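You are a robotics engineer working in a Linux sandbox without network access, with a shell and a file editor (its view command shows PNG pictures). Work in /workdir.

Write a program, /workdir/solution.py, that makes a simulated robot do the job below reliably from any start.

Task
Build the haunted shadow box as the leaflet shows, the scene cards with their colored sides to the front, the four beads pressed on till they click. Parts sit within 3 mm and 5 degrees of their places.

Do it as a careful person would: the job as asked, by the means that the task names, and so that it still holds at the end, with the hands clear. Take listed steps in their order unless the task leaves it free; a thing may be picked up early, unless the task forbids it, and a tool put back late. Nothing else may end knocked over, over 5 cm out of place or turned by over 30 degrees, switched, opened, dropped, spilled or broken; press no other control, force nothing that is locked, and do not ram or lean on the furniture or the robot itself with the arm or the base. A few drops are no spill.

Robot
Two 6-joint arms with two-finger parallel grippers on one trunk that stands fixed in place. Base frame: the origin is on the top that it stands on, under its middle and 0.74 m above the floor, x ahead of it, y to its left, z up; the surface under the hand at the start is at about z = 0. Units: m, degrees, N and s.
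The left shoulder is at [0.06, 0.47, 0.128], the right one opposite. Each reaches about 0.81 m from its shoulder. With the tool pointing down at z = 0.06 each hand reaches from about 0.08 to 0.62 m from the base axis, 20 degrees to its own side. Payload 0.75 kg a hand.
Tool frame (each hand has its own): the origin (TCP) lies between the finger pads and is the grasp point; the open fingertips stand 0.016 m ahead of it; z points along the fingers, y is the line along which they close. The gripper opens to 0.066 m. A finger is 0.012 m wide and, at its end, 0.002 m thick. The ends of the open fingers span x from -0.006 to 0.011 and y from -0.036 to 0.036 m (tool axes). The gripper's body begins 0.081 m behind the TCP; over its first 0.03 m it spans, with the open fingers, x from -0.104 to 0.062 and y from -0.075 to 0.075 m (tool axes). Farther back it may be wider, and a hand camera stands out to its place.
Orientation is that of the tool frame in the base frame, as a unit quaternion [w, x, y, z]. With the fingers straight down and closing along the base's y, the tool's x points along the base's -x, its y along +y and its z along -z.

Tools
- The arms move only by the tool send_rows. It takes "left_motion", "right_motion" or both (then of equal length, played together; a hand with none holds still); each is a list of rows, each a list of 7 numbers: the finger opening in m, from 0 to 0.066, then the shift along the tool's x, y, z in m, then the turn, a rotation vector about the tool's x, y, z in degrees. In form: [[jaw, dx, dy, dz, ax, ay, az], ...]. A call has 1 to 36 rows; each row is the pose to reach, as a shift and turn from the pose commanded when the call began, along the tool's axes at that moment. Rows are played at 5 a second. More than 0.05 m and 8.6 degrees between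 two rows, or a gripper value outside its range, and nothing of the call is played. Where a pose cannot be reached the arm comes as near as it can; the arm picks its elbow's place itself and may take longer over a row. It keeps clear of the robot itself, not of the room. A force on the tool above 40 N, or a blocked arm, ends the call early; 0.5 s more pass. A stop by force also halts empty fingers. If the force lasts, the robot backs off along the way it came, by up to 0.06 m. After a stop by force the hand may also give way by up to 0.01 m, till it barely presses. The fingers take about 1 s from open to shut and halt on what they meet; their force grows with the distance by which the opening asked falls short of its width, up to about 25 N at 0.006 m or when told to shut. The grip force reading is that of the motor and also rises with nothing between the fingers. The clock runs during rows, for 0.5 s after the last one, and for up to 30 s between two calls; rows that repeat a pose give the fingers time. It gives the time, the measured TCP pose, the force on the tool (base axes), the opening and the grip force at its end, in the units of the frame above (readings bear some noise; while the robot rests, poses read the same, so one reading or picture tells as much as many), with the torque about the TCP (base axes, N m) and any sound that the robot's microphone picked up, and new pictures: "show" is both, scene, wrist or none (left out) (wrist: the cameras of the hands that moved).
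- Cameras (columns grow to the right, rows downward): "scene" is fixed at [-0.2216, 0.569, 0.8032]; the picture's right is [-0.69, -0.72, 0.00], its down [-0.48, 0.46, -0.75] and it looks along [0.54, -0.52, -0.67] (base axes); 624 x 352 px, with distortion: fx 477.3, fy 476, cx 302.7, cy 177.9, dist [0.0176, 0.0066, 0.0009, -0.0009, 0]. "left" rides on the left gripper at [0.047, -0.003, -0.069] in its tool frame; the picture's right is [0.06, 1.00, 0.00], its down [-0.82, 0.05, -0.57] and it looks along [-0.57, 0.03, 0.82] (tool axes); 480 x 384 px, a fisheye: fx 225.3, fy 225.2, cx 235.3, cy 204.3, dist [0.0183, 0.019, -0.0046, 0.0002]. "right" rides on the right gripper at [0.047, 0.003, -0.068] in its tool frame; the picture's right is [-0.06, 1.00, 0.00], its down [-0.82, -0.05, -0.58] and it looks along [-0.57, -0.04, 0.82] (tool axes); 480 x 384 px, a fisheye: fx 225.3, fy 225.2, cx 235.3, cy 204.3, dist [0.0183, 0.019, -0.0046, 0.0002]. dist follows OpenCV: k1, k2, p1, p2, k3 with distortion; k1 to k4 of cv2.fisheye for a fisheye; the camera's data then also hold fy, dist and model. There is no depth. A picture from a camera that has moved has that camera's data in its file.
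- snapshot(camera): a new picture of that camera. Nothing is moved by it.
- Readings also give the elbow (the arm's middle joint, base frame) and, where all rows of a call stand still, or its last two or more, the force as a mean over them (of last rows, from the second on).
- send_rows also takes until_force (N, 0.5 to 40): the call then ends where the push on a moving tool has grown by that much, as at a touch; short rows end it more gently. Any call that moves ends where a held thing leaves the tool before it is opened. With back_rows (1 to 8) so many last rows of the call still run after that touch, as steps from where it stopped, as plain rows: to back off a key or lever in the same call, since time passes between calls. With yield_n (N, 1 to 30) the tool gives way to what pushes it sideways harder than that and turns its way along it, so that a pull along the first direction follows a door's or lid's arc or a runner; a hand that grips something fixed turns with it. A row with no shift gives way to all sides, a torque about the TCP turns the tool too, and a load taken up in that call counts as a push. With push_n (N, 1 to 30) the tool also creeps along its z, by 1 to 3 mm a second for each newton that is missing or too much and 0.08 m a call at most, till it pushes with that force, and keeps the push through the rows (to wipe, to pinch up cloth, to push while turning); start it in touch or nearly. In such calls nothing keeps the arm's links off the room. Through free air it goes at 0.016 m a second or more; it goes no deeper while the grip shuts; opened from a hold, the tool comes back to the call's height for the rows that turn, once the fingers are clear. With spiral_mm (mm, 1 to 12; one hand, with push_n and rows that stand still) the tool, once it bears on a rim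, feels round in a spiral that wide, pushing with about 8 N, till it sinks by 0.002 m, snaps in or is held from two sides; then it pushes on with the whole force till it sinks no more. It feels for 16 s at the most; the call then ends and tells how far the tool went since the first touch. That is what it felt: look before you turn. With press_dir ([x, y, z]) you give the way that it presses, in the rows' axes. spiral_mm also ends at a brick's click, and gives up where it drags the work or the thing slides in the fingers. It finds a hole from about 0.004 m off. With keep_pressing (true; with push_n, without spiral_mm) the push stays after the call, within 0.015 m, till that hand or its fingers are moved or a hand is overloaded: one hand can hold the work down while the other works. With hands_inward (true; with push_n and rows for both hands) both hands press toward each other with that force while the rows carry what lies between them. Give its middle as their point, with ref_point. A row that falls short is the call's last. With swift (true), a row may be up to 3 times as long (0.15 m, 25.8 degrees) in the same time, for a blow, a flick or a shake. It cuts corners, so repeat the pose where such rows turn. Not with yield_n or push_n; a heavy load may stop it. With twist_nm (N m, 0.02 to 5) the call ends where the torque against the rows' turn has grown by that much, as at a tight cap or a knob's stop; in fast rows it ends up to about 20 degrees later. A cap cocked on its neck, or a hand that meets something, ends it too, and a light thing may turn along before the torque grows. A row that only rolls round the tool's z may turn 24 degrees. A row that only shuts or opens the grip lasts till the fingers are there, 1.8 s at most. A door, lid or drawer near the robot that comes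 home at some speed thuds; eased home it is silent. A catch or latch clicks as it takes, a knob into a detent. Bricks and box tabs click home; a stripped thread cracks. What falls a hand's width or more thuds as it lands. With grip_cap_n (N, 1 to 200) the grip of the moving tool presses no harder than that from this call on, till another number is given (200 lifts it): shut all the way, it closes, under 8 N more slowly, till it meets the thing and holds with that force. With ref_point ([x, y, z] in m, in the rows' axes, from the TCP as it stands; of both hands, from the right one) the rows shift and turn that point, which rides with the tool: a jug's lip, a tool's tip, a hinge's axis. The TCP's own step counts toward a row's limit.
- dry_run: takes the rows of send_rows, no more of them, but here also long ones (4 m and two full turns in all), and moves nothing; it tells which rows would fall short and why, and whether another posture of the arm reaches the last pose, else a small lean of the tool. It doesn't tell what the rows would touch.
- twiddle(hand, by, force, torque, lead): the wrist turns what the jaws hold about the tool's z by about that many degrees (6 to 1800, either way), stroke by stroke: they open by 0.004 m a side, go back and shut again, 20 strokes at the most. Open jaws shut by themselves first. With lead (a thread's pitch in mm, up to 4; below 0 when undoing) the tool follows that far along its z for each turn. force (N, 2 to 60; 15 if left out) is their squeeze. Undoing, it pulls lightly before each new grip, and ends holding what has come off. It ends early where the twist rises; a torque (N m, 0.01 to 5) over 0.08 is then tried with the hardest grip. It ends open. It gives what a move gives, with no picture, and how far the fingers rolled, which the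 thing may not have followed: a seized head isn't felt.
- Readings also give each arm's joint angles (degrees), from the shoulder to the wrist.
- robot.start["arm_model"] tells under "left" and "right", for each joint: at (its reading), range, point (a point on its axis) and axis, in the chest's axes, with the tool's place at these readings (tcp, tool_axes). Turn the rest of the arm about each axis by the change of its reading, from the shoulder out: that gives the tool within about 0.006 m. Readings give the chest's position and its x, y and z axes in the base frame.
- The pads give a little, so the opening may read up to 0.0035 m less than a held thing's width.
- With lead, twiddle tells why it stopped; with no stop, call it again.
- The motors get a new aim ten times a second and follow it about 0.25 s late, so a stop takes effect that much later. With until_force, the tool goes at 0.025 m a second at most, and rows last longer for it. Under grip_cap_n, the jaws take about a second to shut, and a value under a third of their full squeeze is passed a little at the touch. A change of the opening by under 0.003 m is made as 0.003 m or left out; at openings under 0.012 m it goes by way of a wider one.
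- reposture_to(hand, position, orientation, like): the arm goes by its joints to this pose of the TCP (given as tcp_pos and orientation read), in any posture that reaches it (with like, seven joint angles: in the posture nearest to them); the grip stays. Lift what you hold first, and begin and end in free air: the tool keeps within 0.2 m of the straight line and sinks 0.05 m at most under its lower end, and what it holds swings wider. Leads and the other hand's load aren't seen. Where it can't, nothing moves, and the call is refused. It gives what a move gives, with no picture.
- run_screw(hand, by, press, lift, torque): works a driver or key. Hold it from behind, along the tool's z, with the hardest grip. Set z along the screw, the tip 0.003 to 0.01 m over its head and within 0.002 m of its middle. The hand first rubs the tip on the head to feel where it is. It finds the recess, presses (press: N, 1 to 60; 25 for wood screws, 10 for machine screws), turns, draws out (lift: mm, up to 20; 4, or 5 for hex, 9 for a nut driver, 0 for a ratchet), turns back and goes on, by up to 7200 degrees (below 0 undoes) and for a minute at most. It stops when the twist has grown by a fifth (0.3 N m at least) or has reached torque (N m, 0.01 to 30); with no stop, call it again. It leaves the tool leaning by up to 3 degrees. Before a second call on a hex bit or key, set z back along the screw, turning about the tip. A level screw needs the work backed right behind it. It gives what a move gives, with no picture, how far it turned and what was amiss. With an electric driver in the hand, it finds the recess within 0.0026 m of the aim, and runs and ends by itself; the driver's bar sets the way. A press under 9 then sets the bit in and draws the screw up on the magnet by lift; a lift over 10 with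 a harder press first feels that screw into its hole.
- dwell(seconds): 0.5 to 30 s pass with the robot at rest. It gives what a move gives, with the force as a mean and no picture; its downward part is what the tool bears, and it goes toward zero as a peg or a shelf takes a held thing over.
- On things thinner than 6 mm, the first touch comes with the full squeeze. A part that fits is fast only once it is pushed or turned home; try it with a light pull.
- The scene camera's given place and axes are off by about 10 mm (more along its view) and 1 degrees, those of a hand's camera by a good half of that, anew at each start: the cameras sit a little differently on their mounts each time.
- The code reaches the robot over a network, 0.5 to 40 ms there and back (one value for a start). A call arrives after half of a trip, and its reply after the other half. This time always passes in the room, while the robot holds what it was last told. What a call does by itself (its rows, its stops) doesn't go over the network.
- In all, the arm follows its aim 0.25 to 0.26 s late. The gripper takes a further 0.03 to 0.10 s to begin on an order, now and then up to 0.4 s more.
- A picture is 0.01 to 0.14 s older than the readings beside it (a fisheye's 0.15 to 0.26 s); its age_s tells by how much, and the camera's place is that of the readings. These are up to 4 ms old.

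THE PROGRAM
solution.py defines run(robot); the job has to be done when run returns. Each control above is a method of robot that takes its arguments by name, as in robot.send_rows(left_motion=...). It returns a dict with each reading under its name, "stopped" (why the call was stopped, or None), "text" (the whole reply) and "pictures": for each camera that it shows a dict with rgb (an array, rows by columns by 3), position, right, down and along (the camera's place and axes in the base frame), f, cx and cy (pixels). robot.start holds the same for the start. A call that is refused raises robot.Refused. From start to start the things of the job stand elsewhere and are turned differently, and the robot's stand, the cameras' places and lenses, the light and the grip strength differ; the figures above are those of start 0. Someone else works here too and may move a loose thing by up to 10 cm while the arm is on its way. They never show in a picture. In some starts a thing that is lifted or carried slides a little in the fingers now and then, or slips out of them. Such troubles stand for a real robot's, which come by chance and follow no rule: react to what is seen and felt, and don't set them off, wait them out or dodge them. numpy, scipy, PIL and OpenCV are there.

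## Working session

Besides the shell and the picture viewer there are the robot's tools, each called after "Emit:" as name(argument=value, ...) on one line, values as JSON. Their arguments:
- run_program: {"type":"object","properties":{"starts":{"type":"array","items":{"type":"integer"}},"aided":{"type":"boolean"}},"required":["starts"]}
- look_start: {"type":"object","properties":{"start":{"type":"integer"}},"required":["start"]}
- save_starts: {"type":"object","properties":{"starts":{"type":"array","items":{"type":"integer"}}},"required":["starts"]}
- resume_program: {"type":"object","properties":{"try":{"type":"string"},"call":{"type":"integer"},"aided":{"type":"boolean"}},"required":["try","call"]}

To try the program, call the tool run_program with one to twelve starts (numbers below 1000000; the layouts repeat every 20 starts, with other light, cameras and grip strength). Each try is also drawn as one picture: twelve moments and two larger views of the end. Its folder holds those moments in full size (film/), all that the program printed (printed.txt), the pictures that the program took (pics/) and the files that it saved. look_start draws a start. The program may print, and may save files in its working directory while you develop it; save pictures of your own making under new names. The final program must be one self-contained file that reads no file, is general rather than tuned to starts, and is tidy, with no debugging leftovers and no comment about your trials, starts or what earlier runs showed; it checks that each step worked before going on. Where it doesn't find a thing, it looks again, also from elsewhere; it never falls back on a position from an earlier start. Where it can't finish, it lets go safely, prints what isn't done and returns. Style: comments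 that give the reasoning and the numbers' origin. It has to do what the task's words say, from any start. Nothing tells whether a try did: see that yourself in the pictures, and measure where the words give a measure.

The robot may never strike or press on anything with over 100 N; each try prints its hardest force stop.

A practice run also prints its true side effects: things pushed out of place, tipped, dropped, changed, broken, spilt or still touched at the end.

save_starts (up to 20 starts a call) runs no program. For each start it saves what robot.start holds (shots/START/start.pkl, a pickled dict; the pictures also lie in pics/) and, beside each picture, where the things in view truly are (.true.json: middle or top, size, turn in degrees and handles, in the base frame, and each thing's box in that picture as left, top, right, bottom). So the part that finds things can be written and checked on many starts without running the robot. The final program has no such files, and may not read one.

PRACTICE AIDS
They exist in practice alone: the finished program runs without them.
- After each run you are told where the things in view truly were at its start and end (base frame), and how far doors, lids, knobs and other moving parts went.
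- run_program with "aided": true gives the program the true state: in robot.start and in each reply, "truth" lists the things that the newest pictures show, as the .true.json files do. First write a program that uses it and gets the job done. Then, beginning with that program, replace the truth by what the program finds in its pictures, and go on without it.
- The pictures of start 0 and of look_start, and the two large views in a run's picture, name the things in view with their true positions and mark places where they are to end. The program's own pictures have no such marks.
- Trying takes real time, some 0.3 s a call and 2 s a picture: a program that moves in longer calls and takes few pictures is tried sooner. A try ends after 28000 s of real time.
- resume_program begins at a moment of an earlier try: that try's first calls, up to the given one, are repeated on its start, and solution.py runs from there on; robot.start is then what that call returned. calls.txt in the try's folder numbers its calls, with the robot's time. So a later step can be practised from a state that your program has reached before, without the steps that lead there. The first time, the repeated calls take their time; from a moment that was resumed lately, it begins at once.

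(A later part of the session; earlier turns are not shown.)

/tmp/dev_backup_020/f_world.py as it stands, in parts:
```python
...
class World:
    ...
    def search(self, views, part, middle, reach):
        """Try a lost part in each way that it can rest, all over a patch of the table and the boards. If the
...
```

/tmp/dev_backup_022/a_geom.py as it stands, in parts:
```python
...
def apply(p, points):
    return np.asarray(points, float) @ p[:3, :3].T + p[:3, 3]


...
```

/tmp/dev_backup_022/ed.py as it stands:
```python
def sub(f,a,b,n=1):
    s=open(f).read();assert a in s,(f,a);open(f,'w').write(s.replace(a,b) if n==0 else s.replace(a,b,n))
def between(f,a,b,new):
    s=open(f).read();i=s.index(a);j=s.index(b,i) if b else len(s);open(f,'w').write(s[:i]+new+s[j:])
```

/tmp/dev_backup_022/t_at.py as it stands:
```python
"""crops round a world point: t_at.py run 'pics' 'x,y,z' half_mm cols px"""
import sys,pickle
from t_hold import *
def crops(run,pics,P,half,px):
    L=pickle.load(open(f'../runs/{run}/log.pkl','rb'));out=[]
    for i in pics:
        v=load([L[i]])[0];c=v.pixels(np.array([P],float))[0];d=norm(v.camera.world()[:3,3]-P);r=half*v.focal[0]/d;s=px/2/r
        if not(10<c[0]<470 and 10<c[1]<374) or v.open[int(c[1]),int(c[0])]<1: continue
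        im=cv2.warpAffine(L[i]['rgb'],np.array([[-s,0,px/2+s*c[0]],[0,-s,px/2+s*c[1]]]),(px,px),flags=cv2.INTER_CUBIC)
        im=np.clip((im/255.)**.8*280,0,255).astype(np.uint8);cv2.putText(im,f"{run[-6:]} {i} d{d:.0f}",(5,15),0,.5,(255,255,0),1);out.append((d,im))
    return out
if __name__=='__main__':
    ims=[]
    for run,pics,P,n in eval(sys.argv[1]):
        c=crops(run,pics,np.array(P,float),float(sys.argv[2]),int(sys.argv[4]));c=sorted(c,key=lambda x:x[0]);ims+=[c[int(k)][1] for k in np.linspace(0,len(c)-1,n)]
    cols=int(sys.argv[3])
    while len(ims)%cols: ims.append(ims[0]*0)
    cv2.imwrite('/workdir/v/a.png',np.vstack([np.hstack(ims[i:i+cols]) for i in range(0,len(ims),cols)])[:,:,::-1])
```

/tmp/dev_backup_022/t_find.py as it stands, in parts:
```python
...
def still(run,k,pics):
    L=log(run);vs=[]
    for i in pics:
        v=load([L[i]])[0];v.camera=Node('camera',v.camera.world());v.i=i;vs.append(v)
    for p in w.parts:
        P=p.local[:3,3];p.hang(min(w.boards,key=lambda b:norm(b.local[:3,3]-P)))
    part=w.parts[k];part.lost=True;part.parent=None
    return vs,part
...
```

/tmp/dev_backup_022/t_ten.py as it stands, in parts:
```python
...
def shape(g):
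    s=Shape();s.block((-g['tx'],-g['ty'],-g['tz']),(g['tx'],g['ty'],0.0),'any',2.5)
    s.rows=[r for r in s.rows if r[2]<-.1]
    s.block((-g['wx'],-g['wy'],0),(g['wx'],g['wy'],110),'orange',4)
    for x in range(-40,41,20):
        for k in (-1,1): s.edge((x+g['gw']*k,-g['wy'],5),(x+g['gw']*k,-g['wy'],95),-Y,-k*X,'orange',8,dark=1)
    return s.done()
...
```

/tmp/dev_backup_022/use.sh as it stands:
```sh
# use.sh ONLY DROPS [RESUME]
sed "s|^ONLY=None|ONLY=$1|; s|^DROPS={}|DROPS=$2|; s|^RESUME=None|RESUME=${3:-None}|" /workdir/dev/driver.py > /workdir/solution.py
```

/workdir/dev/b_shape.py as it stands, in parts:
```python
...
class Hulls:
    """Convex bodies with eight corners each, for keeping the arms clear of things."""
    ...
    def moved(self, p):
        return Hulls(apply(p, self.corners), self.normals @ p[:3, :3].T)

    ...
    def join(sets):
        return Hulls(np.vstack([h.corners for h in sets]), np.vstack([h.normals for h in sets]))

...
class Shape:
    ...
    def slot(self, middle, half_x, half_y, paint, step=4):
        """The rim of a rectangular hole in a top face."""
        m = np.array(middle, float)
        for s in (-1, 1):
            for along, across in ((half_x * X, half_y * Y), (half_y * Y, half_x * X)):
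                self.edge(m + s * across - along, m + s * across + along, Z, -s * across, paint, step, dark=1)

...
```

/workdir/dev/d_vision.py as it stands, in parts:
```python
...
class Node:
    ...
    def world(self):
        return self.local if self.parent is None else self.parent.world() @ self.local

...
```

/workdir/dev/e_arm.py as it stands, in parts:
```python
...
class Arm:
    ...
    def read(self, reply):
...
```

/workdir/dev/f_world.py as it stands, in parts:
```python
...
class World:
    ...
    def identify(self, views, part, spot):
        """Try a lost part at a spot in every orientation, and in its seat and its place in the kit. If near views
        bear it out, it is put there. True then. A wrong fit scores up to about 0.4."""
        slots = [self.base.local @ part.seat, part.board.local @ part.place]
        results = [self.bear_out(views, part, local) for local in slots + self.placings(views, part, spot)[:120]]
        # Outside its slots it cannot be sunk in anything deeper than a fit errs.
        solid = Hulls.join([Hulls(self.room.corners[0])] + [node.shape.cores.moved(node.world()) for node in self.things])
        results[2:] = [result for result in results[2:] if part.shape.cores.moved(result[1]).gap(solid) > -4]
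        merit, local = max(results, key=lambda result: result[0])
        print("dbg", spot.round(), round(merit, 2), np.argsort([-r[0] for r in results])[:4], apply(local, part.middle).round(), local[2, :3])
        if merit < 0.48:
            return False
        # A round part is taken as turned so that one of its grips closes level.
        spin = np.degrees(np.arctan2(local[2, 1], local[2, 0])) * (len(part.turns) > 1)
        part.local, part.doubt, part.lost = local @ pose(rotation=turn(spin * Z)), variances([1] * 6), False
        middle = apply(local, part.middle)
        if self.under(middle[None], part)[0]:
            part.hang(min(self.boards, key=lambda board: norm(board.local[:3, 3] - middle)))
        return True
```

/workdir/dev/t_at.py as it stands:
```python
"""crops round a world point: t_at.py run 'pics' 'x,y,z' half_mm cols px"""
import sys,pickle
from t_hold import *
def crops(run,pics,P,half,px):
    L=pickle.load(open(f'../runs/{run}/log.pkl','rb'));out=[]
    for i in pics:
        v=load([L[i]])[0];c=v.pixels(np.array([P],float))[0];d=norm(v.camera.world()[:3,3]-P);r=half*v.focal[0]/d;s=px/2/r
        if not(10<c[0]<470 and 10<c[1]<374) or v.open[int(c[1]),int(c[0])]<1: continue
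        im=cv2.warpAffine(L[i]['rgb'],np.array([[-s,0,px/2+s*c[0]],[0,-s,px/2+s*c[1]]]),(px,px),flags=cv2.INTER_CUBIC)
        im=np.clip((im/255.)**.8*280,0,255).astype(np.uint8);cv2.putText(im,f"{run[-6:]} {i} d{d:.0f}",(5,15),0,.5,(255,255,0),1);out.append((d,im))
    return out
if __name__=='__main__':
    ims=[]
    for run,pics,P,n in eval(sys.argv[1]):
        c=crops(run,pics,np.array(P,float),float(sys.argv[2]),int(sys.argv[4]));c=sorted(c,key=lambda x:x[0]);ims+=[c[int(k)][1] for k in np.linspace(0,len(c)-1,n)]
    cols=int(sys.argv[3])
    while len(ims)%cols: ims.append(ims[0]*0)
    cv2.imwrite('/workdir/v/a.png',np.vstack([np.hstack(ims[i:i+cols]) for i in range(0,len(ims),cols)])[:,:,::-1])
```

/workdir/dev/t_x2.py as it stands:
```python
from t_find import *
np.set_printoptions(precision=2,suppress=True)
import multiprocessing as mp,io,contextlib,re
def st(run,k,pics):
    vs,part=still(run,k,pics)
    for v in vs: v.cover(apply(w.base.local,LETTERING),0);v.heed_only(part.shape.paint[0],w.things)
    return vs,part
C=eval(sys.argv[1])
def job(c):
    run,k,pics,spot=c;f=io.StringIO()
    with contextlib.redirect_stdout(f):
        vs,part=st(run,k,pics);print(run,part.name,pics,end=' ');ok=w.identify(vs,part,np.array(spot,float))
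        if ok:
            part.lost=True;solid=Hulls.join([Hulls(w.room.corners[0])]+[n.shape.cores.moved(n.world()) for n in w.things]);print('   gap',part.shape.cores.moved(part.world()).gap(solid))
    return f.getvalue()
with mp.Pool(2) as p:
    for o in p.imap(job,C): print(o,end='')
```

```bash
cd /workdir/dev; grep -A22 "STEP find wall" ../runs/023_start6/dbg.txt | grep -v "^  " | cut -c1-220 | head -8; grep -B6 "STEP find wall" ../runs/023_start6/dbg.txt | cut -c1-200;  grep -A22 "STEP find pumpkin" ../runs/023_start9/dbg.txt | grep -v "^  " | cut -c1-220 | head -5; OMP_NUM_THREADS=1 python3 - <<'E'
from t_find import *
np.set_printoptions(precision=1,suppress=True)
import re
for run,k in (('023_start6',2),('023_start6',3),('023_start9',14)):
    T=open(f'../runs/{run}/dbg.txt').read();i=int(re.search(r'STEP find (wall|pumpkin) \[\d+\] pic (\d+)',T)[2])
    vs,part=still(run,k,[i]);print(run,part.name,apply(part.board.local@part.place,part.middle))
E
```

```text
STEP find wall [94] pic 30  
  [90] t=133.3 left rows 6 at [306.  329.1 138.1] err [-0.41  0.25 -0.63] rot 0.44 F [ 0.7  0.  -3.7] jaw 13.1 contact
STEP hand_over left [90] pic 30  
  [91] t=137.5 right rows 14 at [ 343.7 -365.5  284.6] err [-0.6   0.9   0.32] rot 0.18 F [3.7 1.9 1.9] jaw 45.8 
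[92] send_rows: stopped in row 6 (left hand): the held thing left the tool; the commanded pose is now the measured one | left joints allow a turn about the tool's z of: [200.0, -140.0] stopped in row 
wall: the left arm stopped in row 6 (left hand): the held thing left the tool; the commanded pose is now the measured one
  [94] t=144.5 left rows 16 at [294.7 333.5 166.1] err [ 1.35 -1.58  4.52] rot 0.82 F [ 1.5 -0.5  1.9] jaw 0.0 contact
STEP find wall [94] pic 30  
STEP find pumpkin [473] pic 141  
dbg [ 290. -208.   27.] 0.79 [109  56  87  38] [ 291. -210.   34.] [-0.01 -0.68  0.73]
STEP pick pumpkin [486] pic 147 [('pumpkin figure', array([ 289., -207.,   35.]), array([39.,  4., 48.]), -96.0)] [ 291. -210.   34.]
023_start6 wall [270.9 332.8  67. ]
023_start6 wall [394.2 319.   67. ]
023_start9 pumpkin [ 290.9 -215.9   29.5]
```

```bash
cd /workdir/dev; grep -A40 "STEP find wall" ../runs/023_start6/dbg.txt | grep -v "^  " | cut -c1-220 | head -5; OMP_NUM_THREADS=1 python3 t_at.py "[('023_start6',range(30,37),(270,333,67),3)]" 90 3 330; cp ../v/a.png ../v/b.png;  OMP_NUM_THREADS=1 python3 t_at.py "[('023_start9',range(141,147),(289,-207,35),3)]" 40 3 330; python3 -c "
import cv2,numpy as np;cv2.imwrite('../v/a.png',np.vstack([cv2.imread('../v/b.png'),cv2.imread('../v/a.png')]))"
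```

```text
STEP find wall [94] pic 30  
dbg [210. 288.  27.] 0.84 [38  6  2 61] [270. 302.  76.] [0.56 0.48 0.67]
STEP pick wall [106] pic 35 [('grooved wall', array([276., 303.,  77.]), array([ 14., 100., 124.]), -98.0), ('grooved wall', array([400., 321.,  67.]), array([ 14., 100., 124.]), -96.0)] [270. 302.  76.]
grip wall 13.100000000000001 14.0 33.5
STEP hand_over left [113] pic 36  
```

View /workdir/v/a.png

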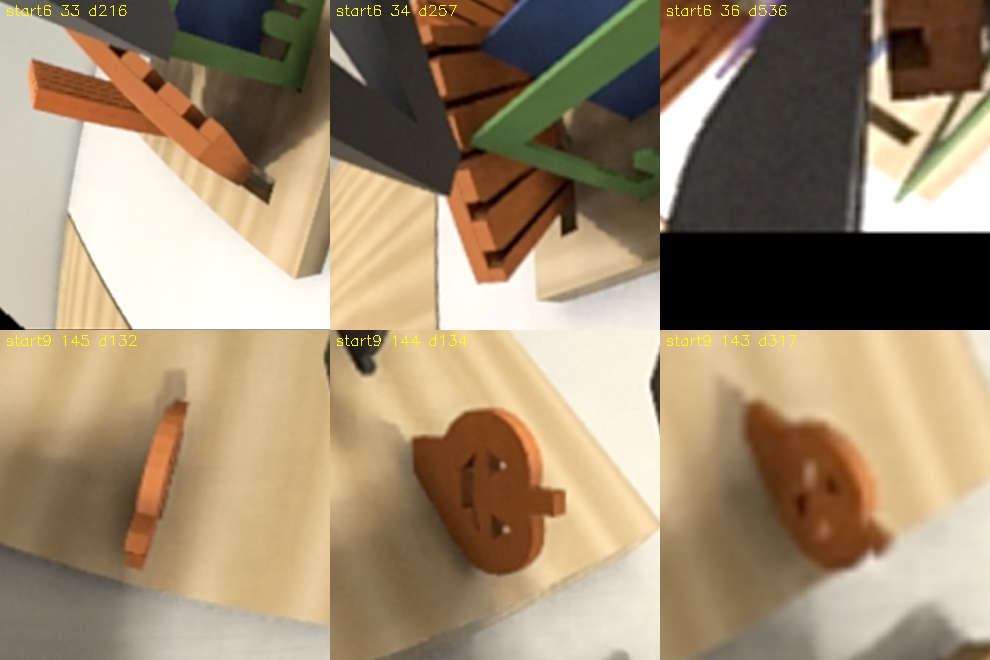

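```bash
cd /workdir/dev; python3 - <<'E'
from ed import *
sub('f_world.py','''        # Outside its slots it cannot be sunk in anything deeper than a fit errs.
        solid = Hulls.join([Hulls(self.room.corners[0])] + [node.shape.cores.moved(node.world()) for node in self.things])
        results[2:] = [result for result in results[2:] if part.shape.cores.moved(result[1]).gap(solid) > -4]
''','''        # A pose that is sunk in something deeper than a fit errs is suspect, though a corner may have caught in a slot.
        solid = Hulls.join([Hulls(self.room.corners[0])] + [node.shape.cores.moved(node.world()) for node in self.things])
        results[2:] = [(merit * (0.7 if part.shape.cores.moved(local).gap(solid) < -3 else 1), local) for merit, local in results[2:]]
''')
E
OMP_NUM_THREADS=1 python3 t_x2.py "[('023_start11',16,[211,212,213],(266,-64,30)),('023_start9',14,[144,145,146],(290,-208,27))]"; cat harness.py; sh use.sh None {}
```

```text
023_start11 cat [211, 212, 213] dbg [266. -64.  30.] 0.44 [37  6 73 44] [266. -87.  29.] [-0.32 -0.88 -0.35]
023_start9 pumpkin [144, 145, 146] dbg [ 290. -208.   27.] 0.55 [109  56  87  38] [ 291. -210.   34.] [-0.01 -0.68  0.73]
   gap -10.527116377562312
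"""practice only: logs calls, pictures and fits"""
import sys,pickle,time,os,copy
import numpy as np,cv2
import d_vision,e_arm,f_world,devv
from a_geom import *
np.set_printoptions(precision=2,suppress=True,linewidth=220)
class H: pass
h=H();h.n=0;h.pic=0;h.log=[];h.moves=[];h.truth=None;h.time=0;h.draw=True;h.world=None;h.drops={};h.travelling=False
class Robot:
    def __init__(s,r): s._r=r;s.start=r.start;s.Refused=r.Refused
    def __getattr__(s,k):
        f=getattr(s._r,k)
        def g(**kw):
            fake=False
            for a in (h.world.arms if h.world and k=='send_rows' else ()):
                rows=kw.get(a.name+'_motion')
                if rows and a.held and len(rows)>8 and h.travelling and h.drops.get(a.held,0)>0 and h.rng.random()<.7:
                    h.drops[a.held]-=1;j=int(h.rng.integers(2,len(rows)-1));fake=True
                    kw[a.name+'_motion']=rows[:j]+[[min(.066,a.opening/1000+.02)]+r[1:] for r in rows[j:j+2]]
                    print('DROP',a.held.name,'row',j,'of',len(rows))
            o=f(**kw)
            if fake: o=dict(o);o['stopped']='dropped it (practice)'
            h.n+=1;h.time=o.get('time',h.time)
            if o.get('truth'): h.truth=o['truth']
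            if o.get('stopped') or 'short' in o['text'] or 'heard' in o['text'] or o.get('sound'): print(f'[{h.n}] {k}:',o.get('stopped'),'|',' '.join(l for l in o['text'].split('\n') if not l.startswith(('left_','right_','chest','time')))[:500],o.get('sound',''))
            if k=='snapshot':
                p=dict(o['pictures'][kw['camera']]);p['hand']=kw['camera'];p['truth']=o.get('truth');p['call']=h.n;o['pictures'][kw['camera']]=p;h.log.append(p);p['i']=len(h.log)-1
            return o
        return g
def start(robot,n0=0):
    sys.stdout=open('dbg.txt','w',buffering=1);os.makedirs('fit',exist_ok=True);h.n=n0
    return Robot(robot)
_view=e_arm.Arm.view
def view(s,picture=None):
    v=_view(s,picture)
    if picture is None:
        p=h.log[-1];p['q']=s.q.copy();p['opening']=s.opening;v.p=p
    return v
e_arm.Arm.view=view
_follow=e_arm.Arm.follow
def follow(s,path,rest=1,free=True):
    q0=s.q.copy();c0=s.command.copy();r=_follow(s,path,rest,free)
    prev=path[-2] if len(path)>1 else q0
    h.moves.append(dict(n=h.n,hand=s.name,q0=q0,goal=path[-1],way=np.clip((path[-1]-prev)/.02,-1,1),cmd=e_arm.joints(s.shoulder,s.command),c0=c0,c1=s.command.copy(),q=s.q.copy(),free=free,rows=len(path),force=s.reply[s.name+'_ft_force'],held=s.held.name if s.held else None))
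    e=s.true_pose(s.q)[:3,3]-s.true_pose(path[-1])[:3,3]
    print(f'  [{h.n}] t={h.time} {s.name} rows {len(path)} at',s.here()[:3,3].round(1),'err',e,'rot',round(norm(turn_of(inverse(s.true_pose(s.q))@s.true_pose(path[-1]))),2),'F',np.array(s.reply[s.name+'_ft_force']),'jaw',round(s.opening,1),'' if free else 'contact')
    return r
e_arm.Arm.follow=follow
_commit=f_world.World.commit
def commit(w,fit):
    d=fit.drift().reshape(-1,6);_commit(w,fit)
    print(f'  [{h.n}] fit pics',[v.p['i'] for v in fit.views],' '.join(f'{n.name}:{fit.support(n)[0]:.2f}/{fit.support(n)[1]}' for n in fit.targets if fit.support(n)[1]))
    for n,x in zip(fit.free,d):
        if np.abs(x).max()>.25: print('      ',n.name,x,'+-',np.sqrt(np.diag(fit.covariance))[6*fit.free.index(n):][:6])
    for v in fit.views: note(w,v,fit)
f_world.World.commit=commit
def note(w,v,fit=None):
    v.p['cam']=v.camera.world();v.p['poses']=[(n.name,n.world()) for n in w.boards+w.parts+[n for a in w.arms for n in (a.tool,*a.fingers)]];v.p['mount']=v.camera.local.copy()
    if fit is not None and h.draw: cv2.imwrite(f'fit/{v.p["i"]:03d}_{v.p["hand"]}.jpg',devv.draw(fit,v)[::-1,::-1,::-1],[1,88])
def finish():
    pickle.dump(h.log,open('log.pkl','wb'));pickle.dump(h.moves,open('moves.pkl','wb'));print('calls',h.n,'pics',len(h.log),'time',h.time,'cpu',time.process_time())
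def save(w,name):
    S=dict(n=h.n,doubt=w.doubt,room=w.room.corners,boards=[b.local for b in w.boards],
      parts=[(w.boards.index(p.parent) if p.parent in w.boards else None,p.local) for p in w.parts],
      arms=[{**{k:getattr(a,k) for k in ('flaws','nudge','lag','lag_doubt','command','adrift','jaw')},'cam':a.camera.local} for a in w.arms])
    pickle.dump(S,open(f'cp_{name}.pkl','wb'));print('checkpoint',name,'call',h.n)
def load(w,path):
    S=pickle.load(open(path,'rb'));h.n=S['n'];w.doubt=S['doubt'];w.room=f_world.Hulls(S['room'])
    for b,l in zip(w.boards,S['boards']): b.local=l
    for p,(k,l) in zip(w.parts,S['parts']): p.parent=None if k is None else w.boards[k];p.local=l
    for a,d in zip(w.arms,S['arms']):
        a.camera.local=d.pop('cam')
        for k,v in d.items(): setattr(a,k,v)
        a.read(a.reply)
```

Emit:
run_program(starts=[44,45,46,47,48,49,50,51,52,53,54,55])

```text
start 44: the program ran to its end; ended at 920 s after 591 calls; force stops 0; side effects: none; picture: runs/024_start44/film.png
truly, at the start (base frame, m): shadow box base middle [0.382, -0.024, 0.073], turned -79.0 degrees; grooved wall middle [0.312, 0.343, 0.067], turned -91.0 degrees; grooved wall middle [0.436, 0.341, 0.067], turned -91.0 degrees; white scene card middle [0.42, 0.206, 0.059], turned -91.0 degrees; green scene card middle [0.28, 0.209, 0.059], turned -91.0 degrees; black scene card middle [0.464, 0.205, 0.059], turned -91.0 degrees; purple scene card middle [0.372, 0.207, 0.059], turned -91.0 degrees; blue scene card middle [0.326, 0.208, 0.059], turned -91.0 degrees; battery candle middle [0.409, -0.398, 0.041], turned -86.0 degrees; battery candle middle [0.477, -0.393, 0.041], turned -86.0 degrees; shadow box roof middle [0.426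, -0.26, 0.032], turned -86.0 degrees; ghost figure middle [0.332, -0.328, 0.032], turned -86.0 degrees; pumpkin figure middle [0.324, -0.202, 0.03], turned -86.0 degrees; cat figure middle [0.328, -0.265, 0.034], turned -86.0 degrees; bat figure middle [0.337, -0.396, 0.027], turned -86.0 degrees; cap bead middle [0.274, -0.214, 0.028], turned 94.0 degrees
truly, at the end (base frame, m): shadow box base middle [0.382, -0.024, 0.073], turned -79.0 degrees; grooved wall middle [0.398, -0.102, 0.07], turned 101.0 degrees; grooved wall middle [0.366, 0.055, 0.07], turned -79.0 degrees; white scene card middle [0.343, -0.031, 0.076], turned -78.0 degrees; green scene card middle [0.363, -0.027, 0.076], turned -78.0 degrees; black scene card middle [0.382, -0.023, 0.076], turned -78.0 degrees; purple scene card middle [0.402, -0.019, 0.076], turned -79.0 degrees; blue scene card middle [0.422, -0.015, 0.076], turned -79.0 degrees; battery candle middle [0.454, 0.024, 0.03], turned 61.0 degrees; battery candle middle [0.466, -0.038, 0.03], turned 171.0 degrees; shadow box roof middle [0.382, -0.023, 0.146], turned -79.0 degrees; ghost figure middle [0.289, 0.011, 0.035], turned -78.0 degrees; pumpkin figure middle [0.299, -0.04, 0.033], turned -78.0 degrees; cat figure middle [0.309, -0.091, 0.037], turned -78.0 degrees; bat figure middle [0.381, -0.023, 0.166], turned -78.0 degrees; cap bead middle [0.425, 0.067, 0.146], turned 161.0 degrees

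start 45: the program ran to its end; ended at 940 s after 608 calls; force stops 0; side effects: none; picture: runs/024_start45/film.png
truly, at the start (base frame, m): shadow box base middle [0.293, -0.034, 0.073], turned -89.0 degrees; grooved wall middle [0.261, 0.33, 0.067], turned -90.0 degrees; grooved wall middle [0.385, 0.33, 0.067], turned -90.0 degrees; white scene card middle [0.371, 0.195, 0.059], turned -90.0 degrees; green scene card middle [0.231, 0.195, 0.059], turned -90.0 degrees; black scene card middle [0.415, 0.195, 0.059], turned -90.0 degrees; purple scene card middle [0.323, 0.195, 0.059], turned -90.0 degrees; blue scene card middle [0.277, 0.195, 0.059], turned -90.0 degrees; battery candle middle [0.319, -0.422, 0.041], turned -98.0 degrees; battery candle middle [0.387, -0.432, 0.041], turned -98.0 degrees; shadow box roof middle [0.365, -0.291, 0.032], turned -98.0 degrees; ghost figure middle [0.259, -0.338, 0.032], turned -98.0 degrees; pumpkin figure middle [0.278, -0.213, 0.03], turned -98.0 degrees; cat figure middle [0.268, -0.275, 0.034], turned -98.0 degrees; bat figure middle [0.249, -0.405, 0.027], turned -98.0 degrees; cap bead middle [0.226, -0.214, 0.028], turned 82.0 degrees
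truly, at the end (base frame, m): shadow box base middle [0.293, -0.034, 0.073], turned -89.0 degrees; grooved wall middle [0.294, -0.114, 0.07], turned 91.0 degrees; grooved wall middle [0.292, 0.046, 0.07], turned -89.0 degrees; white scene card middle [0.254, -0.034, 0.076], turned -89.0 degrees; green scene card middle [0.273, -0.035, 0.076], turned -89.0 degrees; black scene card middle [0.293, -0.035, 0.076], turned -89.0 degrees; purple scene card middle [0.313, -0.033, 0.076], turned -89.0 degrees; blue scene card middle [0.333, -0.033, 0.076], turned -89.0 degrees; battery candle middle [0.371, -0.002, 0.03], turned 171.0 degrees; battery candle middle [0.373, -0.065, 0.03], turned -59.0 degrees; shadow box roof middle [0.292, -0.035, 0.146], turned -89.0 degrees; ghost figure middle [0.207, 0.017, 0.035], turned -90.0 degrees; pumpkin figure middle [0.208, -0.035, 0.033], turned -89.0 degrees; cat figure middle [0.209, -0.087, 0.037], turned -90.0 degrees; bat figure middle [0.292, -0.035, 0.166], turned -90.0 degrees; cap bead middle [0.352, 0.047, 0.146], turned -29.0 degrees

start 46: the program ran to its end; ended at 1085 s after 656 calls; force stops 0; side effects: none; picture: runs/024_start46/film.png
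truly, at the start (base frame, m): shadow box base middle [0.296, -0.038, 0.073], turned -94.0 degrees; grooved wall middle [0.276, 0.334, 0.067], turned -96.0 degrees; grooved wall middle [0.4, 0.321, 0.067], turned -96.0 degrees; white scene card middle [0.371, 0.188, 0.059], turned -96.0 degrees; green scene card middle [0.232, 0.203, 0.059], turned -96.0 degrees; black scene card middle [0.415, 0.184, 0.059], turned -96.0 degrees; purple scene card middle [0.324, 0.193, 0.059], turned -96.0 degrees; blue scene card middle [0.278, 0.198, 0.059], turned -96.0 degrees; battery candle middle [0.357, -0.4, 0.041], turned -89.0 degrees; battery candle middle [0.425, -0.398, 0.041], turned -89.0 degrees; shadow box roof middle [0.38, -0.263, 0.032], turned -89.0 degrees; ghost figure middle [0.283, -0.327, 0.032], turned -89.0 degrees; pumpkin figure middle [0.28, -0.2, 0.03], turned -89.0 degrees; cat figure middle [0.282, -0.263, 0.034], turned -89.0 degrees; bat figure middle [0.284, -0.394, 0.027], turned -89.0 degrees; cap bead middle [0.23, -0.21, 0.028], turned 91.0 degrees
truly, at the end (base frame, m): shadow box base middle [0.296, -0.038, 0.073], turned -94.0 degrees; grooved wall middle [0.29, -0.117, 0.07], turned 86.0 degrees; grooved wall middle [0.302, 0.042, 0.07], turned -94.0 degrees; white scene card middle [0.256, -0.035, 0.076], turned -94.0 degrees; green scene card middle [0.276, -0.036, 0.076], turned -94.0 degrees; black scene card middle [0.296, -0.038, 0.076], turned -94.0 degrees; purple scene card middle [0.316, -0.039, 0.076], turned -94.0 degrees; blue scene card middle [0.336, -0.041, 0.076], turned -94.0 degrees; battery candle middle [0.378, -0.011, 0.03], turned -135.0 degrees; battery candle middle [0.371, -0.075, 0.03], turned -64.0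 degrees; shadow box roof middle [0.296, -0.037, 0.146], turned -94.0 degrees; ghost figure middle [0.215, 0.02, 0.035], turned -94.0 degrees; pumpkin figure middle [0.211, -0.031, 0.033], turned -94.0 degrees; cat figure middle [0.208, -0.084, 0.037], turned -94.0 degrees; bat figure middle [0.296, -0.037, 0.166], turned -94.0 degrees; cap bead middle [0.362, 0.038, 0.146], turned -13.0 degrees

start 47: the program ran to its end; ended at 971 s after 620 calls; force stops 0; side effects: none; picture: runs/024_start47/film.png
truly, at the start (base frame, m): shadow box base middle [0.289, -0.033, 0.073], turned -87.0 degrees; grooved wall middle [0.276, 0.337, 0.067], turned -97.0 degrees; grooved wall middle [0.399, 0.323, 0.067], turned -97.0 degrees; white scene card middle [0.37, 0.19, 0.059], turned -97.0 degrees; green scene card middle [0.231, 0.206, 0.059], turned -97.0 degrees; black scene card middle [0.414, 0.185, 0.059], turned -97.0 degrees; purple scene card middle [0.322, 0.196, 0.059], turned -97.0 degrees; blue scene card middle [0.277, 0.201, 0.059], turned -97.0 degrees; battery candle middle [0.351, -0.407, 0.041], turned -87.0 degrees; battery candle middle [0.419, -0.403, 0.041], turned -87.0 degrees; shadow box roof middle [0.369, -0.27, 0.032], turned -87.0 degrees; ghost figure middle [0.274, -0.337, 0.032], turned -87.0 degrees; pumpkin figure middle [0.267, -0.211, 0.03], turned -87.0 degrees; cat figure middle [0.271, -0.274, 0.034], turned -87.0 degrees; bat figure middle [0.279, -0.404, 0.027], turned -87.0 degrees; cap bead middle [0.216, -0.223, 0.028], turned 93.0 degrees
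truly, at the end (base frame, m): shadow box base middle [0.289, -0.033, 0.073], turned -87.0 degrees; grooved wall middle [0.293, -0.112, 0.07], turned 93.0 degrees; grooved wall middle [0.285, 0.047, 0.07], turned -87.0 degrees; white scene card middle [0.249, -0.034, 0.076], turned -87.0 degrees; green scene card middle [0.269, -0.033, 0.076], turned -87.0 degrees; black scene card middle [0.289, -0.033, 0.076], turned -87.0 degrees; purple scene card middle [0.308, -0.032, 0.076], turned -87.0 degrees; blue scene card middle [0.329, -0.03, 0.076], turned -87.0 degrees; battery candle middle [0.366, 0.004, 0.03], turned -156.0 degrees; battery candle middle [0.368, -0.062, 0.03], turned -60.0 degrees; shadow box roof middle [0.288, -0.033, 0.146], turned -87.0 degrees; ghost figure middle [0.201, 0.015, 0.035], turned -86.0 degrees; pumpkin figure middle [0.204, -0.037, 0.033], turned -87.0 degrees; cat figure middle [0.207, -0.089, 0.037], turned -87.0 degrees; bat figure middle [0.288, -0.033, 0.166], turned -87.0 degrees; cap bead middle [0.345, 0.05, 0.146], turned -167.0 degrees

start 48: the program ran to its end; ended at 1092 s after 647 calls; force stops 0; side effects: none; picture: runs/024_start48/film.png
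truly, at the start (base frame, m): shadow box base middle [0.329, -0.036, 0.073], turned -84.0 degrees; grooved wall middle [0.261, 0.33, 0.067], turned -90.0 degrees; grooved wall middle [0.385, 0.33, 0.067], turned -90.0 degrees; white scene card middle [0.371, 0.195, 0.059], turned -90.0 degrees; green scene card middle [0.231, 0.195, 0.059], turned -90.0 degrees; black scene card middle [0.415, 0.195, 0.059], turned -90.0 degrees; purple scene card middle [0.323, 0.195, 0.059], turned -90.0 degrees; blue scene card middle [0.277, 0.195, 0.059], turned -90.0 degrees; battery candle middle [0.333, -0.413, 0.041], turned -94.0 degrees; battery candle middle [0.401, -0.418, 0.041], turned -94.0 degrees; shadow box roof middle [0.369, -0.279, 0.032], turned -94.0 degrees; ghost figure middle [0.267, -0.333, 0.032], turned -94.0 degrees; pumpkin figure middle [0.276, -0.207, 0.03], turned -94.0 degrees; cat figure middle [0.271, -0.27, 0.034], turned -94.0 degrees; bat figure middle [0.262, -0.401, 0.027], turned -94.0 degrees; cap bead middle [0.224, -0.213, 0.028], turned 86.0 degrees
truly, at the end (base frame, m): shadow box base middle [0.329, -0.036, 0.073], turned -84.0 degrees; grooved wall middle [0.337, -0.116, 0.07], turned 96.0 degrees; grooved wall middle [0.32, 0.043, 0.07], turned -84.0 degrees; white scene card middle [0.289, -0.041, 0.076], turned -84.0 degrees; green scene card middle [0.309, -0.039, 0.076], turned -84.0 degrees; black scene card middle [0.329, -0.037, 0.076], turned -84.0 degrees; purple scene card middle [0.349, -0.035, 0.076], turned -84.0 degrees; blue scene card middle [0.368, -0.032, 0.076], turned -84.0 degrees; battery candle middle [0.404, 0.004, 0.03], turned 174.0 degrees; battery candle middle [0.41, -0.061, 0.03], turned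 -54.0 degrees; shadow box roof middle [0.329, -0.036, 0.146], turned -84.0 degrees; ghost figure middle [0.239, 0.006, 0.035], turned -84.0 degrees; pumpkin figure middle [0.244, -0.045, 0.033], turned -84.0 degrees; cat figure middle [0.25, -0.097, 0.037], turned -84.0 degrees; bat figure middle [0.329, -0.037, 0.166], turned -84.0 degrees; cap bead middle [0.38, 0.05, 0.146], turned -164.0 degrees

start 49: the program ran to its end; ended at 975 s after 625 calls; force stops 0; side effects: none; picture: runs/024_start49/film.png
truly, at the start (base frame, m): shadow box base middle [0.353, -0.037, 0.073], turned -90.0 degrees; grooved wall middle [0.268, 0.34, 0.067], turned -93.0 degrees; grooved wall middle [0.392, 0.333, 0.067], turned -93.0 degrees; white scene card middle [0.371, 0.199, 0.059], turned -93.0 degrees; green scene card middle [0.231, 0.206, 0.059], turned -93.0 degrees; black scene card middle [0.415, 0.197, 0.059], turned -93.0 degrees; purple scene card middle [0.323, 0.202, 0.059], turned -93.0 degrees; blue scene card middle [0.277, 0.204, 0.059], turned -93.0 degrees; battery candle middle [0.34, -0.42, 0.041], turned -96.0 degrees; battery candle middle [0.408, -0.426, 0.041], turned -96.0 degrees; shadow box roof middle [0.379, -0.287, 0.032], turned -96.0 degrees; ghost figure middle [0.276, -0.338, 0.032], turned -96.0 degrees; pumpkin figure middle [0.288, -0.213, 0.03], turned -96.0 degrees; cat figure middle [0.282, -0.275, 0.034], turned -96.0 degrees; bat figure middle [0.269, -0.406, 0.027], turned -96.0 degrees; cap bead middle [0.236, -0.217, 0.028], turned 84.0 degrees
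truly, at the end (base frame, m): shadow box base middle [0.353, -0.037, 0.073], turned -90.0 degrees; grooved wall middle [0.353, -0.117, 0.07], turned 90.0 degrees; grooved wall middle [0.352, 0.043, 0.07], turned -90.0 degrees; white scene card middle [0.313, -0.037, 0.076], turned -90.0 degrees; green scene card middle [0.333, -0.037, 0.076], turned -90.0 degrees; black scene card middle [0.353, -0.036, 0.076], turned -90.0 degrees; purple scene card middle [0.373, -0.036, 0.076], turned -90.0 degrees; blue scene card middle [0.393, -0.036, 0.076], turned -90.0 degrees; battery candle middle [0.431, -0.004, 0.03], turned 70.0 degrees; battery candle middle [0.431, -0.068, 0.03], turned 30.0 degrees; shadow box roof middle [0.352, -0.036, 0.146], turned -90.0 degrees; ghost figure middle [0.268, 0.015, 0.035], turned -89.0 degrees; pumpkin figure middle [0.268, -0.037, 0.033], turned -89.0 degrees; cat figure middle [0.268, -0.089, 0.037], turned -89.0 degrees; bat figure middle [0.352, -0.036, 0.166], turned -90.0 degrees; cap bead middle [0.413, 0.043, 0.146], turned -170.0 degrees

start 50: the program ran to its end; ended at 976 s after 581 calls; force stops 0; side effects: none; picture: runs/024_start50/film.png
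truly, at the start (base frame, m): shadow box base middle [0.332, -0.036, 0.073], turned -79.0 degrees; grooved wall middle [0.262, 0.343, 0.067], turned -92.0 degrees; grooved wall middle [0.386, 0.339, 0.067], turned -92.0 degrees; white scene card middle [0.368, 0.204, 0.059], turned -92.0 degrees; green scene card middle [0.228, 0.209, 0.059], turned -92.0 degrees; black scene card middle [0.412, 0.203, 0.059], turned -92.0 degrees; purple scene card middle [0.32, 0.206, 0.059], turned -92.0 degrees; blue scene card middle [0.274, 0.207, 0.059], turned -92.0 degrees; battery candle middle [0.355, -0.427, 0.041], turned -88.0 degrees; battery candle middle [0.423, -0.424, 0.041], turned -88.0 degrees; shadow box roof middle [0.376, -0.29, 0.032], turned -88.0 degrees; ghost figure middle [0.28, -0.354, 0.032], turned -88.0 degrees; pumpkin figure middle [0.276, -0.228, 0.03], turned -88.0 degrees; cat figure middle [0.278, -0.291, 0.034], turned -88.0 degrees; bat figure middle [0.283, -0.422, 0.027], turned -88.0 degrees; cap bead middle [0.225, -0.239, 0.028], turned 92.0 degrees
truly, at the end (base frame, m): shadow box base middle [0.332, -0.036, 0.073], turned -79.0 degrees; grooved wall middle [0.348, -0.115, 0.07], turned 101.0 degrees; grooved wall middle [0.317, 0.042, 0.07], turned -79.0 degrees; white scene card middle [0.293, -0.044, 0.076], turned -79.0 degrees; green scene card middle [0.312, -0.039, 0.076], turned -79.0 degrees; black scene card middle [0.332, -0.037, 0.076], turned -79.0 degrees; purple scene card middle [0.351, -0.032, 0.076], turned -79.0 degrees; blue scene card middle [0.372, -0.028, 0.076], turned -79.0 degrees; battery candle middle [0.403, 0.011, 0.03], turned 71.0 degrees; battery candle middle [0.415, -0.054, 0.03], turned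 -50.0 degrees; shadow box roof middle [0.332, -0.036, 0.146], turned -79.0 degrees; ghost figure middle [0.239, -0.002, 0.035], turned -79.0 degrees; pumpkin figure middle [0.249, -0.053, 0.033], turned -79.0 degrees; cat figure middle [0.259, -0.104, 0.037], turned -79.0 degrees; bat figure middle [0.332, -0.036, 0.166], turned -79.0 degrees; cap bead middle [0.375, 0.054, 0.146], turned -179.0 degrees

start 51: the program ran to its end; ended at 1210 s after 717 calls; force stops 0; side effects: none; picture: runs/024_start51/film.png
truly, at the start (base frame, m): shadow box base middle [0.315, -0.038, 0.073], turned -81.0 degrees; grooved wall middle [0.271, 0.334, 0.067], turned -96.0 degrees; grooved wall middle [0.395, 0.322, 0.067], turned -96.0 degrees; white scene card middle [0.367, 0.189, 0.059], turned -96.0 degrees; green scene card middle [0.228, 0.203, 0.059], turned -96.0 degrees; black scene card middle [0.411, 0.185, 0.059], turned -96.0 degrees; purple scene card middle [0.32, 0.194, 0.059], turned -96.0 degrees; blue scene card middle [0.274, 0.198, 0.059], turned -96.0 degrees; battery candle middle [0.333, -0.43, 0.041], turned -99.0 degrees; battery candle middle [0.4, -0.441, 0.041], turned -99.0 degrees; shadow box roof middle [0.379, -0.3, 0.032], turned -99.0 degrees; ghost figure middle [0.273, -0.345, 0.032], turned -99.0 degrees; pumpkin figure middle [0.293, -0.22, 0.03], turned -99.0 degrees; cat figure middle [0.283, -0.283, 0.034], turned -99.0 degrees; bat figure middle [0.263, -0.412, 0.027], turned -99.0 degrees; cap bead middle [0.241, -0.221, 0.028], turned 81.0 degrees
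truly, at the end (base frame, m): shadow box base middle [0.315, -0.038, 0.073], turned -81.0 degrees; grooved wall middle [0.328, -0.117, 0.07], turned 99.0 degrees; grooved wall middle [0.303, 0.041, 0.07], turned -81.0 degrees; white scene card middle [0.276, -0.044, 0.076], turned -81.0 degrees; battery candle middle [0.388, 0.004, 0.03], turned 179.0 degrees; battery candle middle [0.399, -0.057, 0.03], turned -52.0 degrees; shadow box roof middle [0.315, -0.038, 0.146], turned -81.0 degrees; ghost figure middle [0.224, 0.0, 0.035], turned -81.0 degrees; pumpkin figure middle [0.231, -0.051, 0.033], turned -81.0 degrees; cat figure middle [0.239, -0.103, 0.037], turned -81.0 degrees; bat figure middle [0.315, -0.038, 0.166], turned -81.0 degrees; cap bead middle [0.362, 0.05, 0.146], turned -2.0 degrees; cap bead middle [0.386, -0.108, 0.146], turned -144.0 degrees; cap bead middle [0.244, 0.032, 0.146], turned -37.0 degrees; cap bead middle [0.268, -0.126, 0.146], turned -84.0 degrees; trimmings rack middle [0.324, -0.326, 0.01], turned -99.0 degrees

start 52: the program ran to its end; ended at 1054 s after 665 calls; force stops 0; side effects: none; picture: runs/024_start52/film.png
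truly, at the start (base frame, m): shadow box base middle [0.343, -0.045, 0.073], turned -102.0 degrees; grooved wall middle [0.311, 0.33, 0.067], turned -90.0 degrees; grooved wall middle [0.435, 0.33, 0.067], turned -90.0 degrees; white scene card middle [0.421, 0.195, 0.059], turned -90.0 degrees; green scene card middle [0.281, 0.195, 0.059], turned -90.0 degrees; black scene card middle [0.465, 0.195, 0.059], turned -90.0 degrees; purple scene card middle [0.373, 0.195, 0.059], turned -90.0 degrees; blue scene card middle [0.327, 0.195, 0.059], turned -90.0 degrees; battery candle middle [0.398, -0.427, 0.041], turned -90.0 degrees; battery candle middle [0.466, -0.427, 0.041], turned -90.0 degrees; shadow box roof middle [0.424, -0.291, 0.032], turned -90.0 degrees; ghost figure middle [0.326, -0.352, 0.032], turned -90.0 degrees; pumpkin figure middle [0.326, -0.226, 0.03], turned -90.0 degrees; cat figure middle [0.326, -0.289, 0.034], turned -90.0 degrees; bat figure middle [0.326, -0.42, 0.027], turned -90.0 degrees; cap bead middle [0.275, -0.235, 0.028], turned 90.0 degrees
truly, at the end (base frame, m): shadow box base middle [0.343, -0.045, 0.073], turned -102.0 degrees; grooved wall middle [0.327, -0.124, 0.07], turned 78.0 degrees; grooved wall middle [0.36, 0.033, 0.07], turned -101.0 degrees; white scene card middle [0.304, -0.038, 0.076], turned -102.0 degrees; green scene card middle [0.324, -0.041, 0.076], turned -102.0 degrees; black scene card middle [0.344, -0.045, 0.076], turned -102.0 degrees; purple scene card middle [0.364, -0.049, 0.076], turned -102.0 degrees; blue scene card middle [0.383, -0.052, 0.076], turned -102.0 degrees; battery candle middle [0.427, -0.031, 0.03], turned -151.0 degrees; battery candle middle [0.413, -0.092, 0.03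], turned 169.0 degrees; shadow box roof middle [0.344, -0.045, 0.146], turned -102.0 degrees; ghost figure middle [0.271, 0.023, 0.035], turned -102.0 degrees; pumpkin figure middle [0.26, -0.027, 0.033], turned -102.0 degrees; cat figure middle [0.25, -0.079, 0.037], turned -102.0 degrees; bat figure middle [0.344, -0.045, 0.166], turned -102.0 degrees; cap bead middle [0.418, 0.021, 0.146], turned -20.0 degrees

start 53: the program ran to its end; ended at 1034 s after 652 calls; force stops 0; side effects: none; picture: runs/024_start53/film.png
truly, at the start (base frame, m): shadow box base middle [0.287, -0.034, 0.073], turned -93.0 degrees; grooved wall middle [0.267, 0.339, 0.067], turned -91.0 degrees; grooved wall middle [0.391, 0.338, 0.067], turned -91.0 degrees; white scene card middle [0.376, 0.203, 0.059], turned -91.0 degrees; green scene card middle [0.236, 0.204, 0.059], turned -91.0 degrees; black scene card middle [0.42, 0.203, 0.059], turned -91.0 degrees; purple scene card middle [0.328, 0.203, 0.059], turned -91.0 degrees; blue scene card middle [0.282, 0.204, 0.059], turned -91.0 degrees; battery candle middle [0.332, -0.41, 0.041], turned -95.0 degrees; battery candle middle [0.399, -0.416, 0.041], turned -95.0 degrees; shadow box roof middle [0.37, -0.277, 0.032], turned -95.0 degrees; ghost figure middle [0.267, -0.329, 0.032], turned -95.0 degrees; pumpkin figure middle [0.278, -0.204, 0.03], turned -95.0 degrees; cat figure middle [0.272, -0.266, 0.034], turned -95.0 degrees; bat figure middle [0.261, -0.397, 0.027], turned -95.0 degrees; cap bead middle [0.226, -0.208, 0.028], turned 85.0 degrees
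truly, at the end (base frame, m): shadow box base middle [0.287, -0.034, 0.073], turned -93.0 degrees; grooved wall middle [0.282, -0.113, 0.07], turned 87.0 degrees; grooved wall middle [0.291, 0.046, 0.07], turned -94.0 degrees; white scene card middle [0.247, -0.031, 0.076], turned -93.0 degrees; green scene card middle [0.267, -0.032, 0.076], turned -93.0 degrees; black scene card middle [0.287, -0.033, 0.076], turned -93.0 degrees; purple scene card middle [0.307, -0.035, 0.076], turned -93.0 degrees; blue scene card middle [0.327, -0.035, 0.076], turned -93.0 degrees; battery candle middle [0.369, -0.005, 0.03], turned 166.0 degrees; battery candle middle [0.363, -0.071, 0.03], turned -52.0 degrees; shadow box roof middle [0.287, -0.033, 0.146], turned -93.0 degrees; ghost figure middle [0.205, 0.022, 0.035], turned -94.0 degrees; pumpkin figure middle [0.202, -0.029, 0.033], turned -93.0 degrees; cat figure middle [0.2, -0.081, 0.037], turned -93.0 degrees; bat figure middle [0.287, -0.033, 0.166], turned -94.0 degrees; cap bead middle [0.352, 0.043, 0.146], turned -34.0 degrees

start 54: the program ran to its end; ended at 953 s after 602 calls; force stops 0; side effects: none; picture: runs/024_start54/film.png
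truly, at the start (base frame, m): shadow box base middle [0.31, -0.041, 0.073], turned -77.0 degrees; grooved wall middle [0.261, 0.33, 0.067], turned -90.0 degrees; grooved wall middle [0.385, 0.33, 0.067], turned -90.0 degrees; white scene card middle [0.371, 0.195, 0.059], turned -90.0 degrees; green scene card middle [0.231, 0.195, 0.059], turned -90.0 degrees; black scene card middle [0.415, 0.195, 0.059], turned -90.0 degrees; purple scene card middle [0.323, 0.195, 0.059], turned -90.0 degrees; blue scene card middle [0.277, 0.195, 0.059], turned -90.0 degrees; battery candle middle [0.349, -0.441, 0.041], turned -91.0 degrees; battery candle middle [0.417, -0.442, 0.041], turned -91.0 degrees; shadow box roof middle [0.378, -0.306, 0.032], turned -91.0 degrees; ghost figure middle [0.279, -0.365, 0.032], turned -91.0 degrees; pumpkin figure middle [0.281, -0.239, 0.03], turned -91.0 degrees; cat figure middle [0.28, -0.302, 0.034], turned -91.0 degrees; bat figure middle [0.278, -0.433, 0.027], turned -91.0 degrees; cap bead middle [0.23, -0.247, 0.028], turned 89.0 degrees
truly, at the end (base frame, m): shadow box base middle [0.31, -0.041, 0.073], turned -77.0 degrees; grooved wall middle [0.328, -0.119, 0.07], turned 103.0 degrees; grooved wall middle [0.292, 0.037, 0.07], turned -77.0 degrees; white scene card middle [0.271, -0.05, 0.076], turned -77.0 degrees; green scene card middle [0.291, -0.046, 0.076], turned -77.0 degrees; black scene card middle [0.31, -0.04, 0.076], turned -77.0 degrees; purple scene card middle [0.329, -0.036, 0.076], turned -77.0 degrees; blue scene card middle [0.349, -0.031, 0.076], turned -77.0 degrees; battery candle middle [0.38, 0.008, 0.03], turned 157.0 degrees; battery candle middle [0.393, -0.056, 0.03], turned -38.0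 degrees; shadow box roof middle [0.311, -0.04, 0.146], turned -77.0 degrees; ghost figure middle [0.216, -0.01, 0.035], turned -77.0 degrees; pumpkin figure middle [0.227, -0.06, 0.033], turned -77.0 degrees; cat figure middle [0.239, -0.111, 0.037], turned -77.0 degrees; bat figure middle [0.311, -0.04, 0.166], turned -77.0 degrees; cap bead middle [0.351, 0.05, 0.146], turned -17.0 degrees

start 55: the program ran to its end; ended at 1150 s after 699 calls; force stops 0; side effects: none; picture: runs/024_start55/film.png
truly, at the start (base frame, m): shadow box base middle [0.323, -0.019, 0.073], turned -88.0 degrees; grooved wall middle [0.261, 0.34, 0.067], turned -87.0 degrees; grooved wall middle [0.385, 0.345, 0.067], turned -87.0 degrees; white scene card middle [0.377, 0.21, 0.059], turned -87.0 degrees; green scene card middle [0.237, 0.204, 0.059], turned -87.0 degrees; black scene card middle [0.421, 0.212, 0.059], turned -87.0 degrees; purple scene card middle [0.329, 0.208, 0.059], turned -87.0 degrees; blue scene card middle [0.283, 0.206, 0.059], turned -87.0 degrees; battery candle middle [0.346, -0.422, 0.041], turned -91.0 degrees; battery candle middle [0.414, -0.423, 0.041], turned -91.0 degrees; shadow box roof middle [0.375, -0.286, 0.032], turned -91.0 degrees; ghost figure middle [0.276, -0.345, 0.032], turned -91.0 degrees; pumpkin figure middle [0.278, -0.219, 0.03], turned -91.0 degrees; cat figure middle [0.277, -0.282, 0.034], turned -91.0 degrees; bat figure middle [0.274, -0.413, 0.027], turned -91.0 degrees; cap bead middle [0.227, -0.227, 0.028], turned 89.0 degrees
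truly, at the end (base frame, m): shadow box base middle [0.323, -0.018, 0.073], turned -88.0 degrees; grooved wall middle [0.325, -0.099, 0.07], turned 92.0 degrees; grooved wall middle [0.321, 0.062, 0.07], turned -88.0 degrees; white scene card middle [0.283, -0.019, 0.076], turned -89.0 degrees; green scene card middle [0.303, -0.02, 0.076], turned -88.0 degrees; black scene card middle [0.323, -0.018, 0.076], turned -89.0 degrees; purple scene card middle [0.343, -0.017, 0.076], turned -89.0 degrees; blue scene card middle [0.363, -0.017, 0.076], turned -89.0 degrees; battery candle middle [0.4, 0.015, 0.03], turned -167.0 degrees; battery candle middle [0.401, -0.047, 0.03], turned -62.0 degrees; shadow box roof middle [0.323, -0.018, 0.146], turned -88.0 degrees; ghost figure middle [0.237, 0.031, 0.035], turned -88.0 degrees; pumpkin figure middle [0.238, -0.02, 0.033], turned -89.0 degrees; cat figure middle [0.239, -0.072, 0.037], turned -88.0 degrees; bat figure middle [0.323, -0.017, 0.166], turned -88.0 degrees; cap bead middle [0.381, 0.063, 0.146], turned -169.0 degrees
```

```bash
cd /workdir; cat dev/sum.sh; for d in runs/024_*; do echo "== $d $(grep -c 'heard.*snap' $d/dbg.txt) snaps"; grep -v "^  \[\|^      \|^grip\|^hover\|^probe\|^seen\|^end\|^press\|^checkpoint\|^rocked\|^slid\|^=====\|^STEP pick\|^STEP hand_over\|heard.*snap" $d/dbg.txt | cut -c1-130; done
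```

```text
for d in /workdir/runs/$1_start*; do echo "== $(basename $d) snaps: $(grep -c -i 'heard.*snap' $d/dbg.txt) hovers $(grep -c ^hover $d/dbg.txt)"; grep -v "^  \[\|^      \|^grip\|^hover\|^probe\|^seen\|^end\|^press\|^checkpoint\|^=====\|^rocked\|^slid\|^dbg\|^STEP pick [a-z ]*\[[0-9]*\] pic [0-9]*  $" $d/dbg.txt | cut -c1-150 | grep -v -i "heard.*snap" | head -${2:-16}; done
== runs/024_start44 4 snaps
green card: the green card has slid in the fingers
The shadow box is built.
calls 591 pics 179 time 919.8 cpu 70.860908627
== runs/024_start45 4 snaps
The shadow box is built.
calls 608 pics 182 time 940.1 cpu 80.700085326
== runs/024_start46 4 snaps
The shadow box is built.
calls 656 pics 196 time 1085.1 cpu 90.421901313
== runs/024_start47 4 snaps
purple card: the purple card has slid in the fingers
The shadow box is built.
calls 620 pics 183 time 971.2 cpu 81.403412432
== runs/024_start48 4 snaps
ghost: the ghost has slid in the fingers
STEP examine right [502] pic 146  
ghost: the ghost has slid in the fingers
ghost: the ghost has slid in the fingers
The shadow box is built.
calls 647 pics 190 time 1091.5 cpu 90.190456112
== runs/024_start49 4 snaps
green card: the green card has slid in the fingers
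The shadow box is built.
calls 625 pics 185 time 974.8 cpu 79.409101899
== runs/024_start50 4 snaps
ghost: the ghost has slid in the fingers
The shadow box is built.
calls 581 pics 180 time 976.3 cpu 83.706558014
== runs/024_start51 4 snaps
bead: the fingers missed the bead
bead: the bead is not where it was
STEP find bead [391] pic 121  
dbg [ 226. -272.   27.] 0.8 [93 70 27 64] [ 224. -276.   28.] [-0.02  0.02  1.  ]
pumpkin: the pumpkin has slid in the fingers
ghost: the ghost has slid in the fingers
ghost: the ghost has slid in the fingers
STEP examine right [550] pic 164  
ghost: the ghost has slid in the fingers
ghost: the ghost has slid in the fingers
STEP examine right [565] pic 170  
ghost: the ghost has slid in the fingers
ghost: the ghost has slid in the fingers
STEP examine right [581] pic 176  
ghost: the ghost has slid in the fingers
ghost: the ghost has slid in the fingers
The shadow box is built.
calls 717 pics 220 time 1210.3 cpu 116.942117725
== runs/024_start52 4 snaps
wall: the wall has slid in the fingers
wall: the base has moved
STEP examine right [114] pic 36  
cat: the cat does not go in
The shadow box is built.
calls 665 pics 193 time 1053.5 cpu 78.841699959
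== runs/024_start53 4 snaps
green card: the green card has slid in the fingers
ghost: the ghost has slid in the fingers
The shadow box is built.
calls 652 pics 190 time 1033.6 cpu 90.765423172
== runs/024_start54 4 snaps
candle: the candle is not where it was
STEP find candle [28] pic 13  
dbg [ 330. -432.   27.] 0.53 [24  3  2  7] [ 325. -423.   41.] [-0.03  0.01  1.  ]
The shadow box is built.
calls 602 pics 186 time 953.4 cpu 88.244846078
== runs/024_start55 4 snaps
cat: the cat has caught on the way in
cat: the cat has slid in the fingers
STEP examine right [619] pic 174  
The shadow box is built.
calls 699 pics 201 time 1150.4 cpu 89.604035641
```

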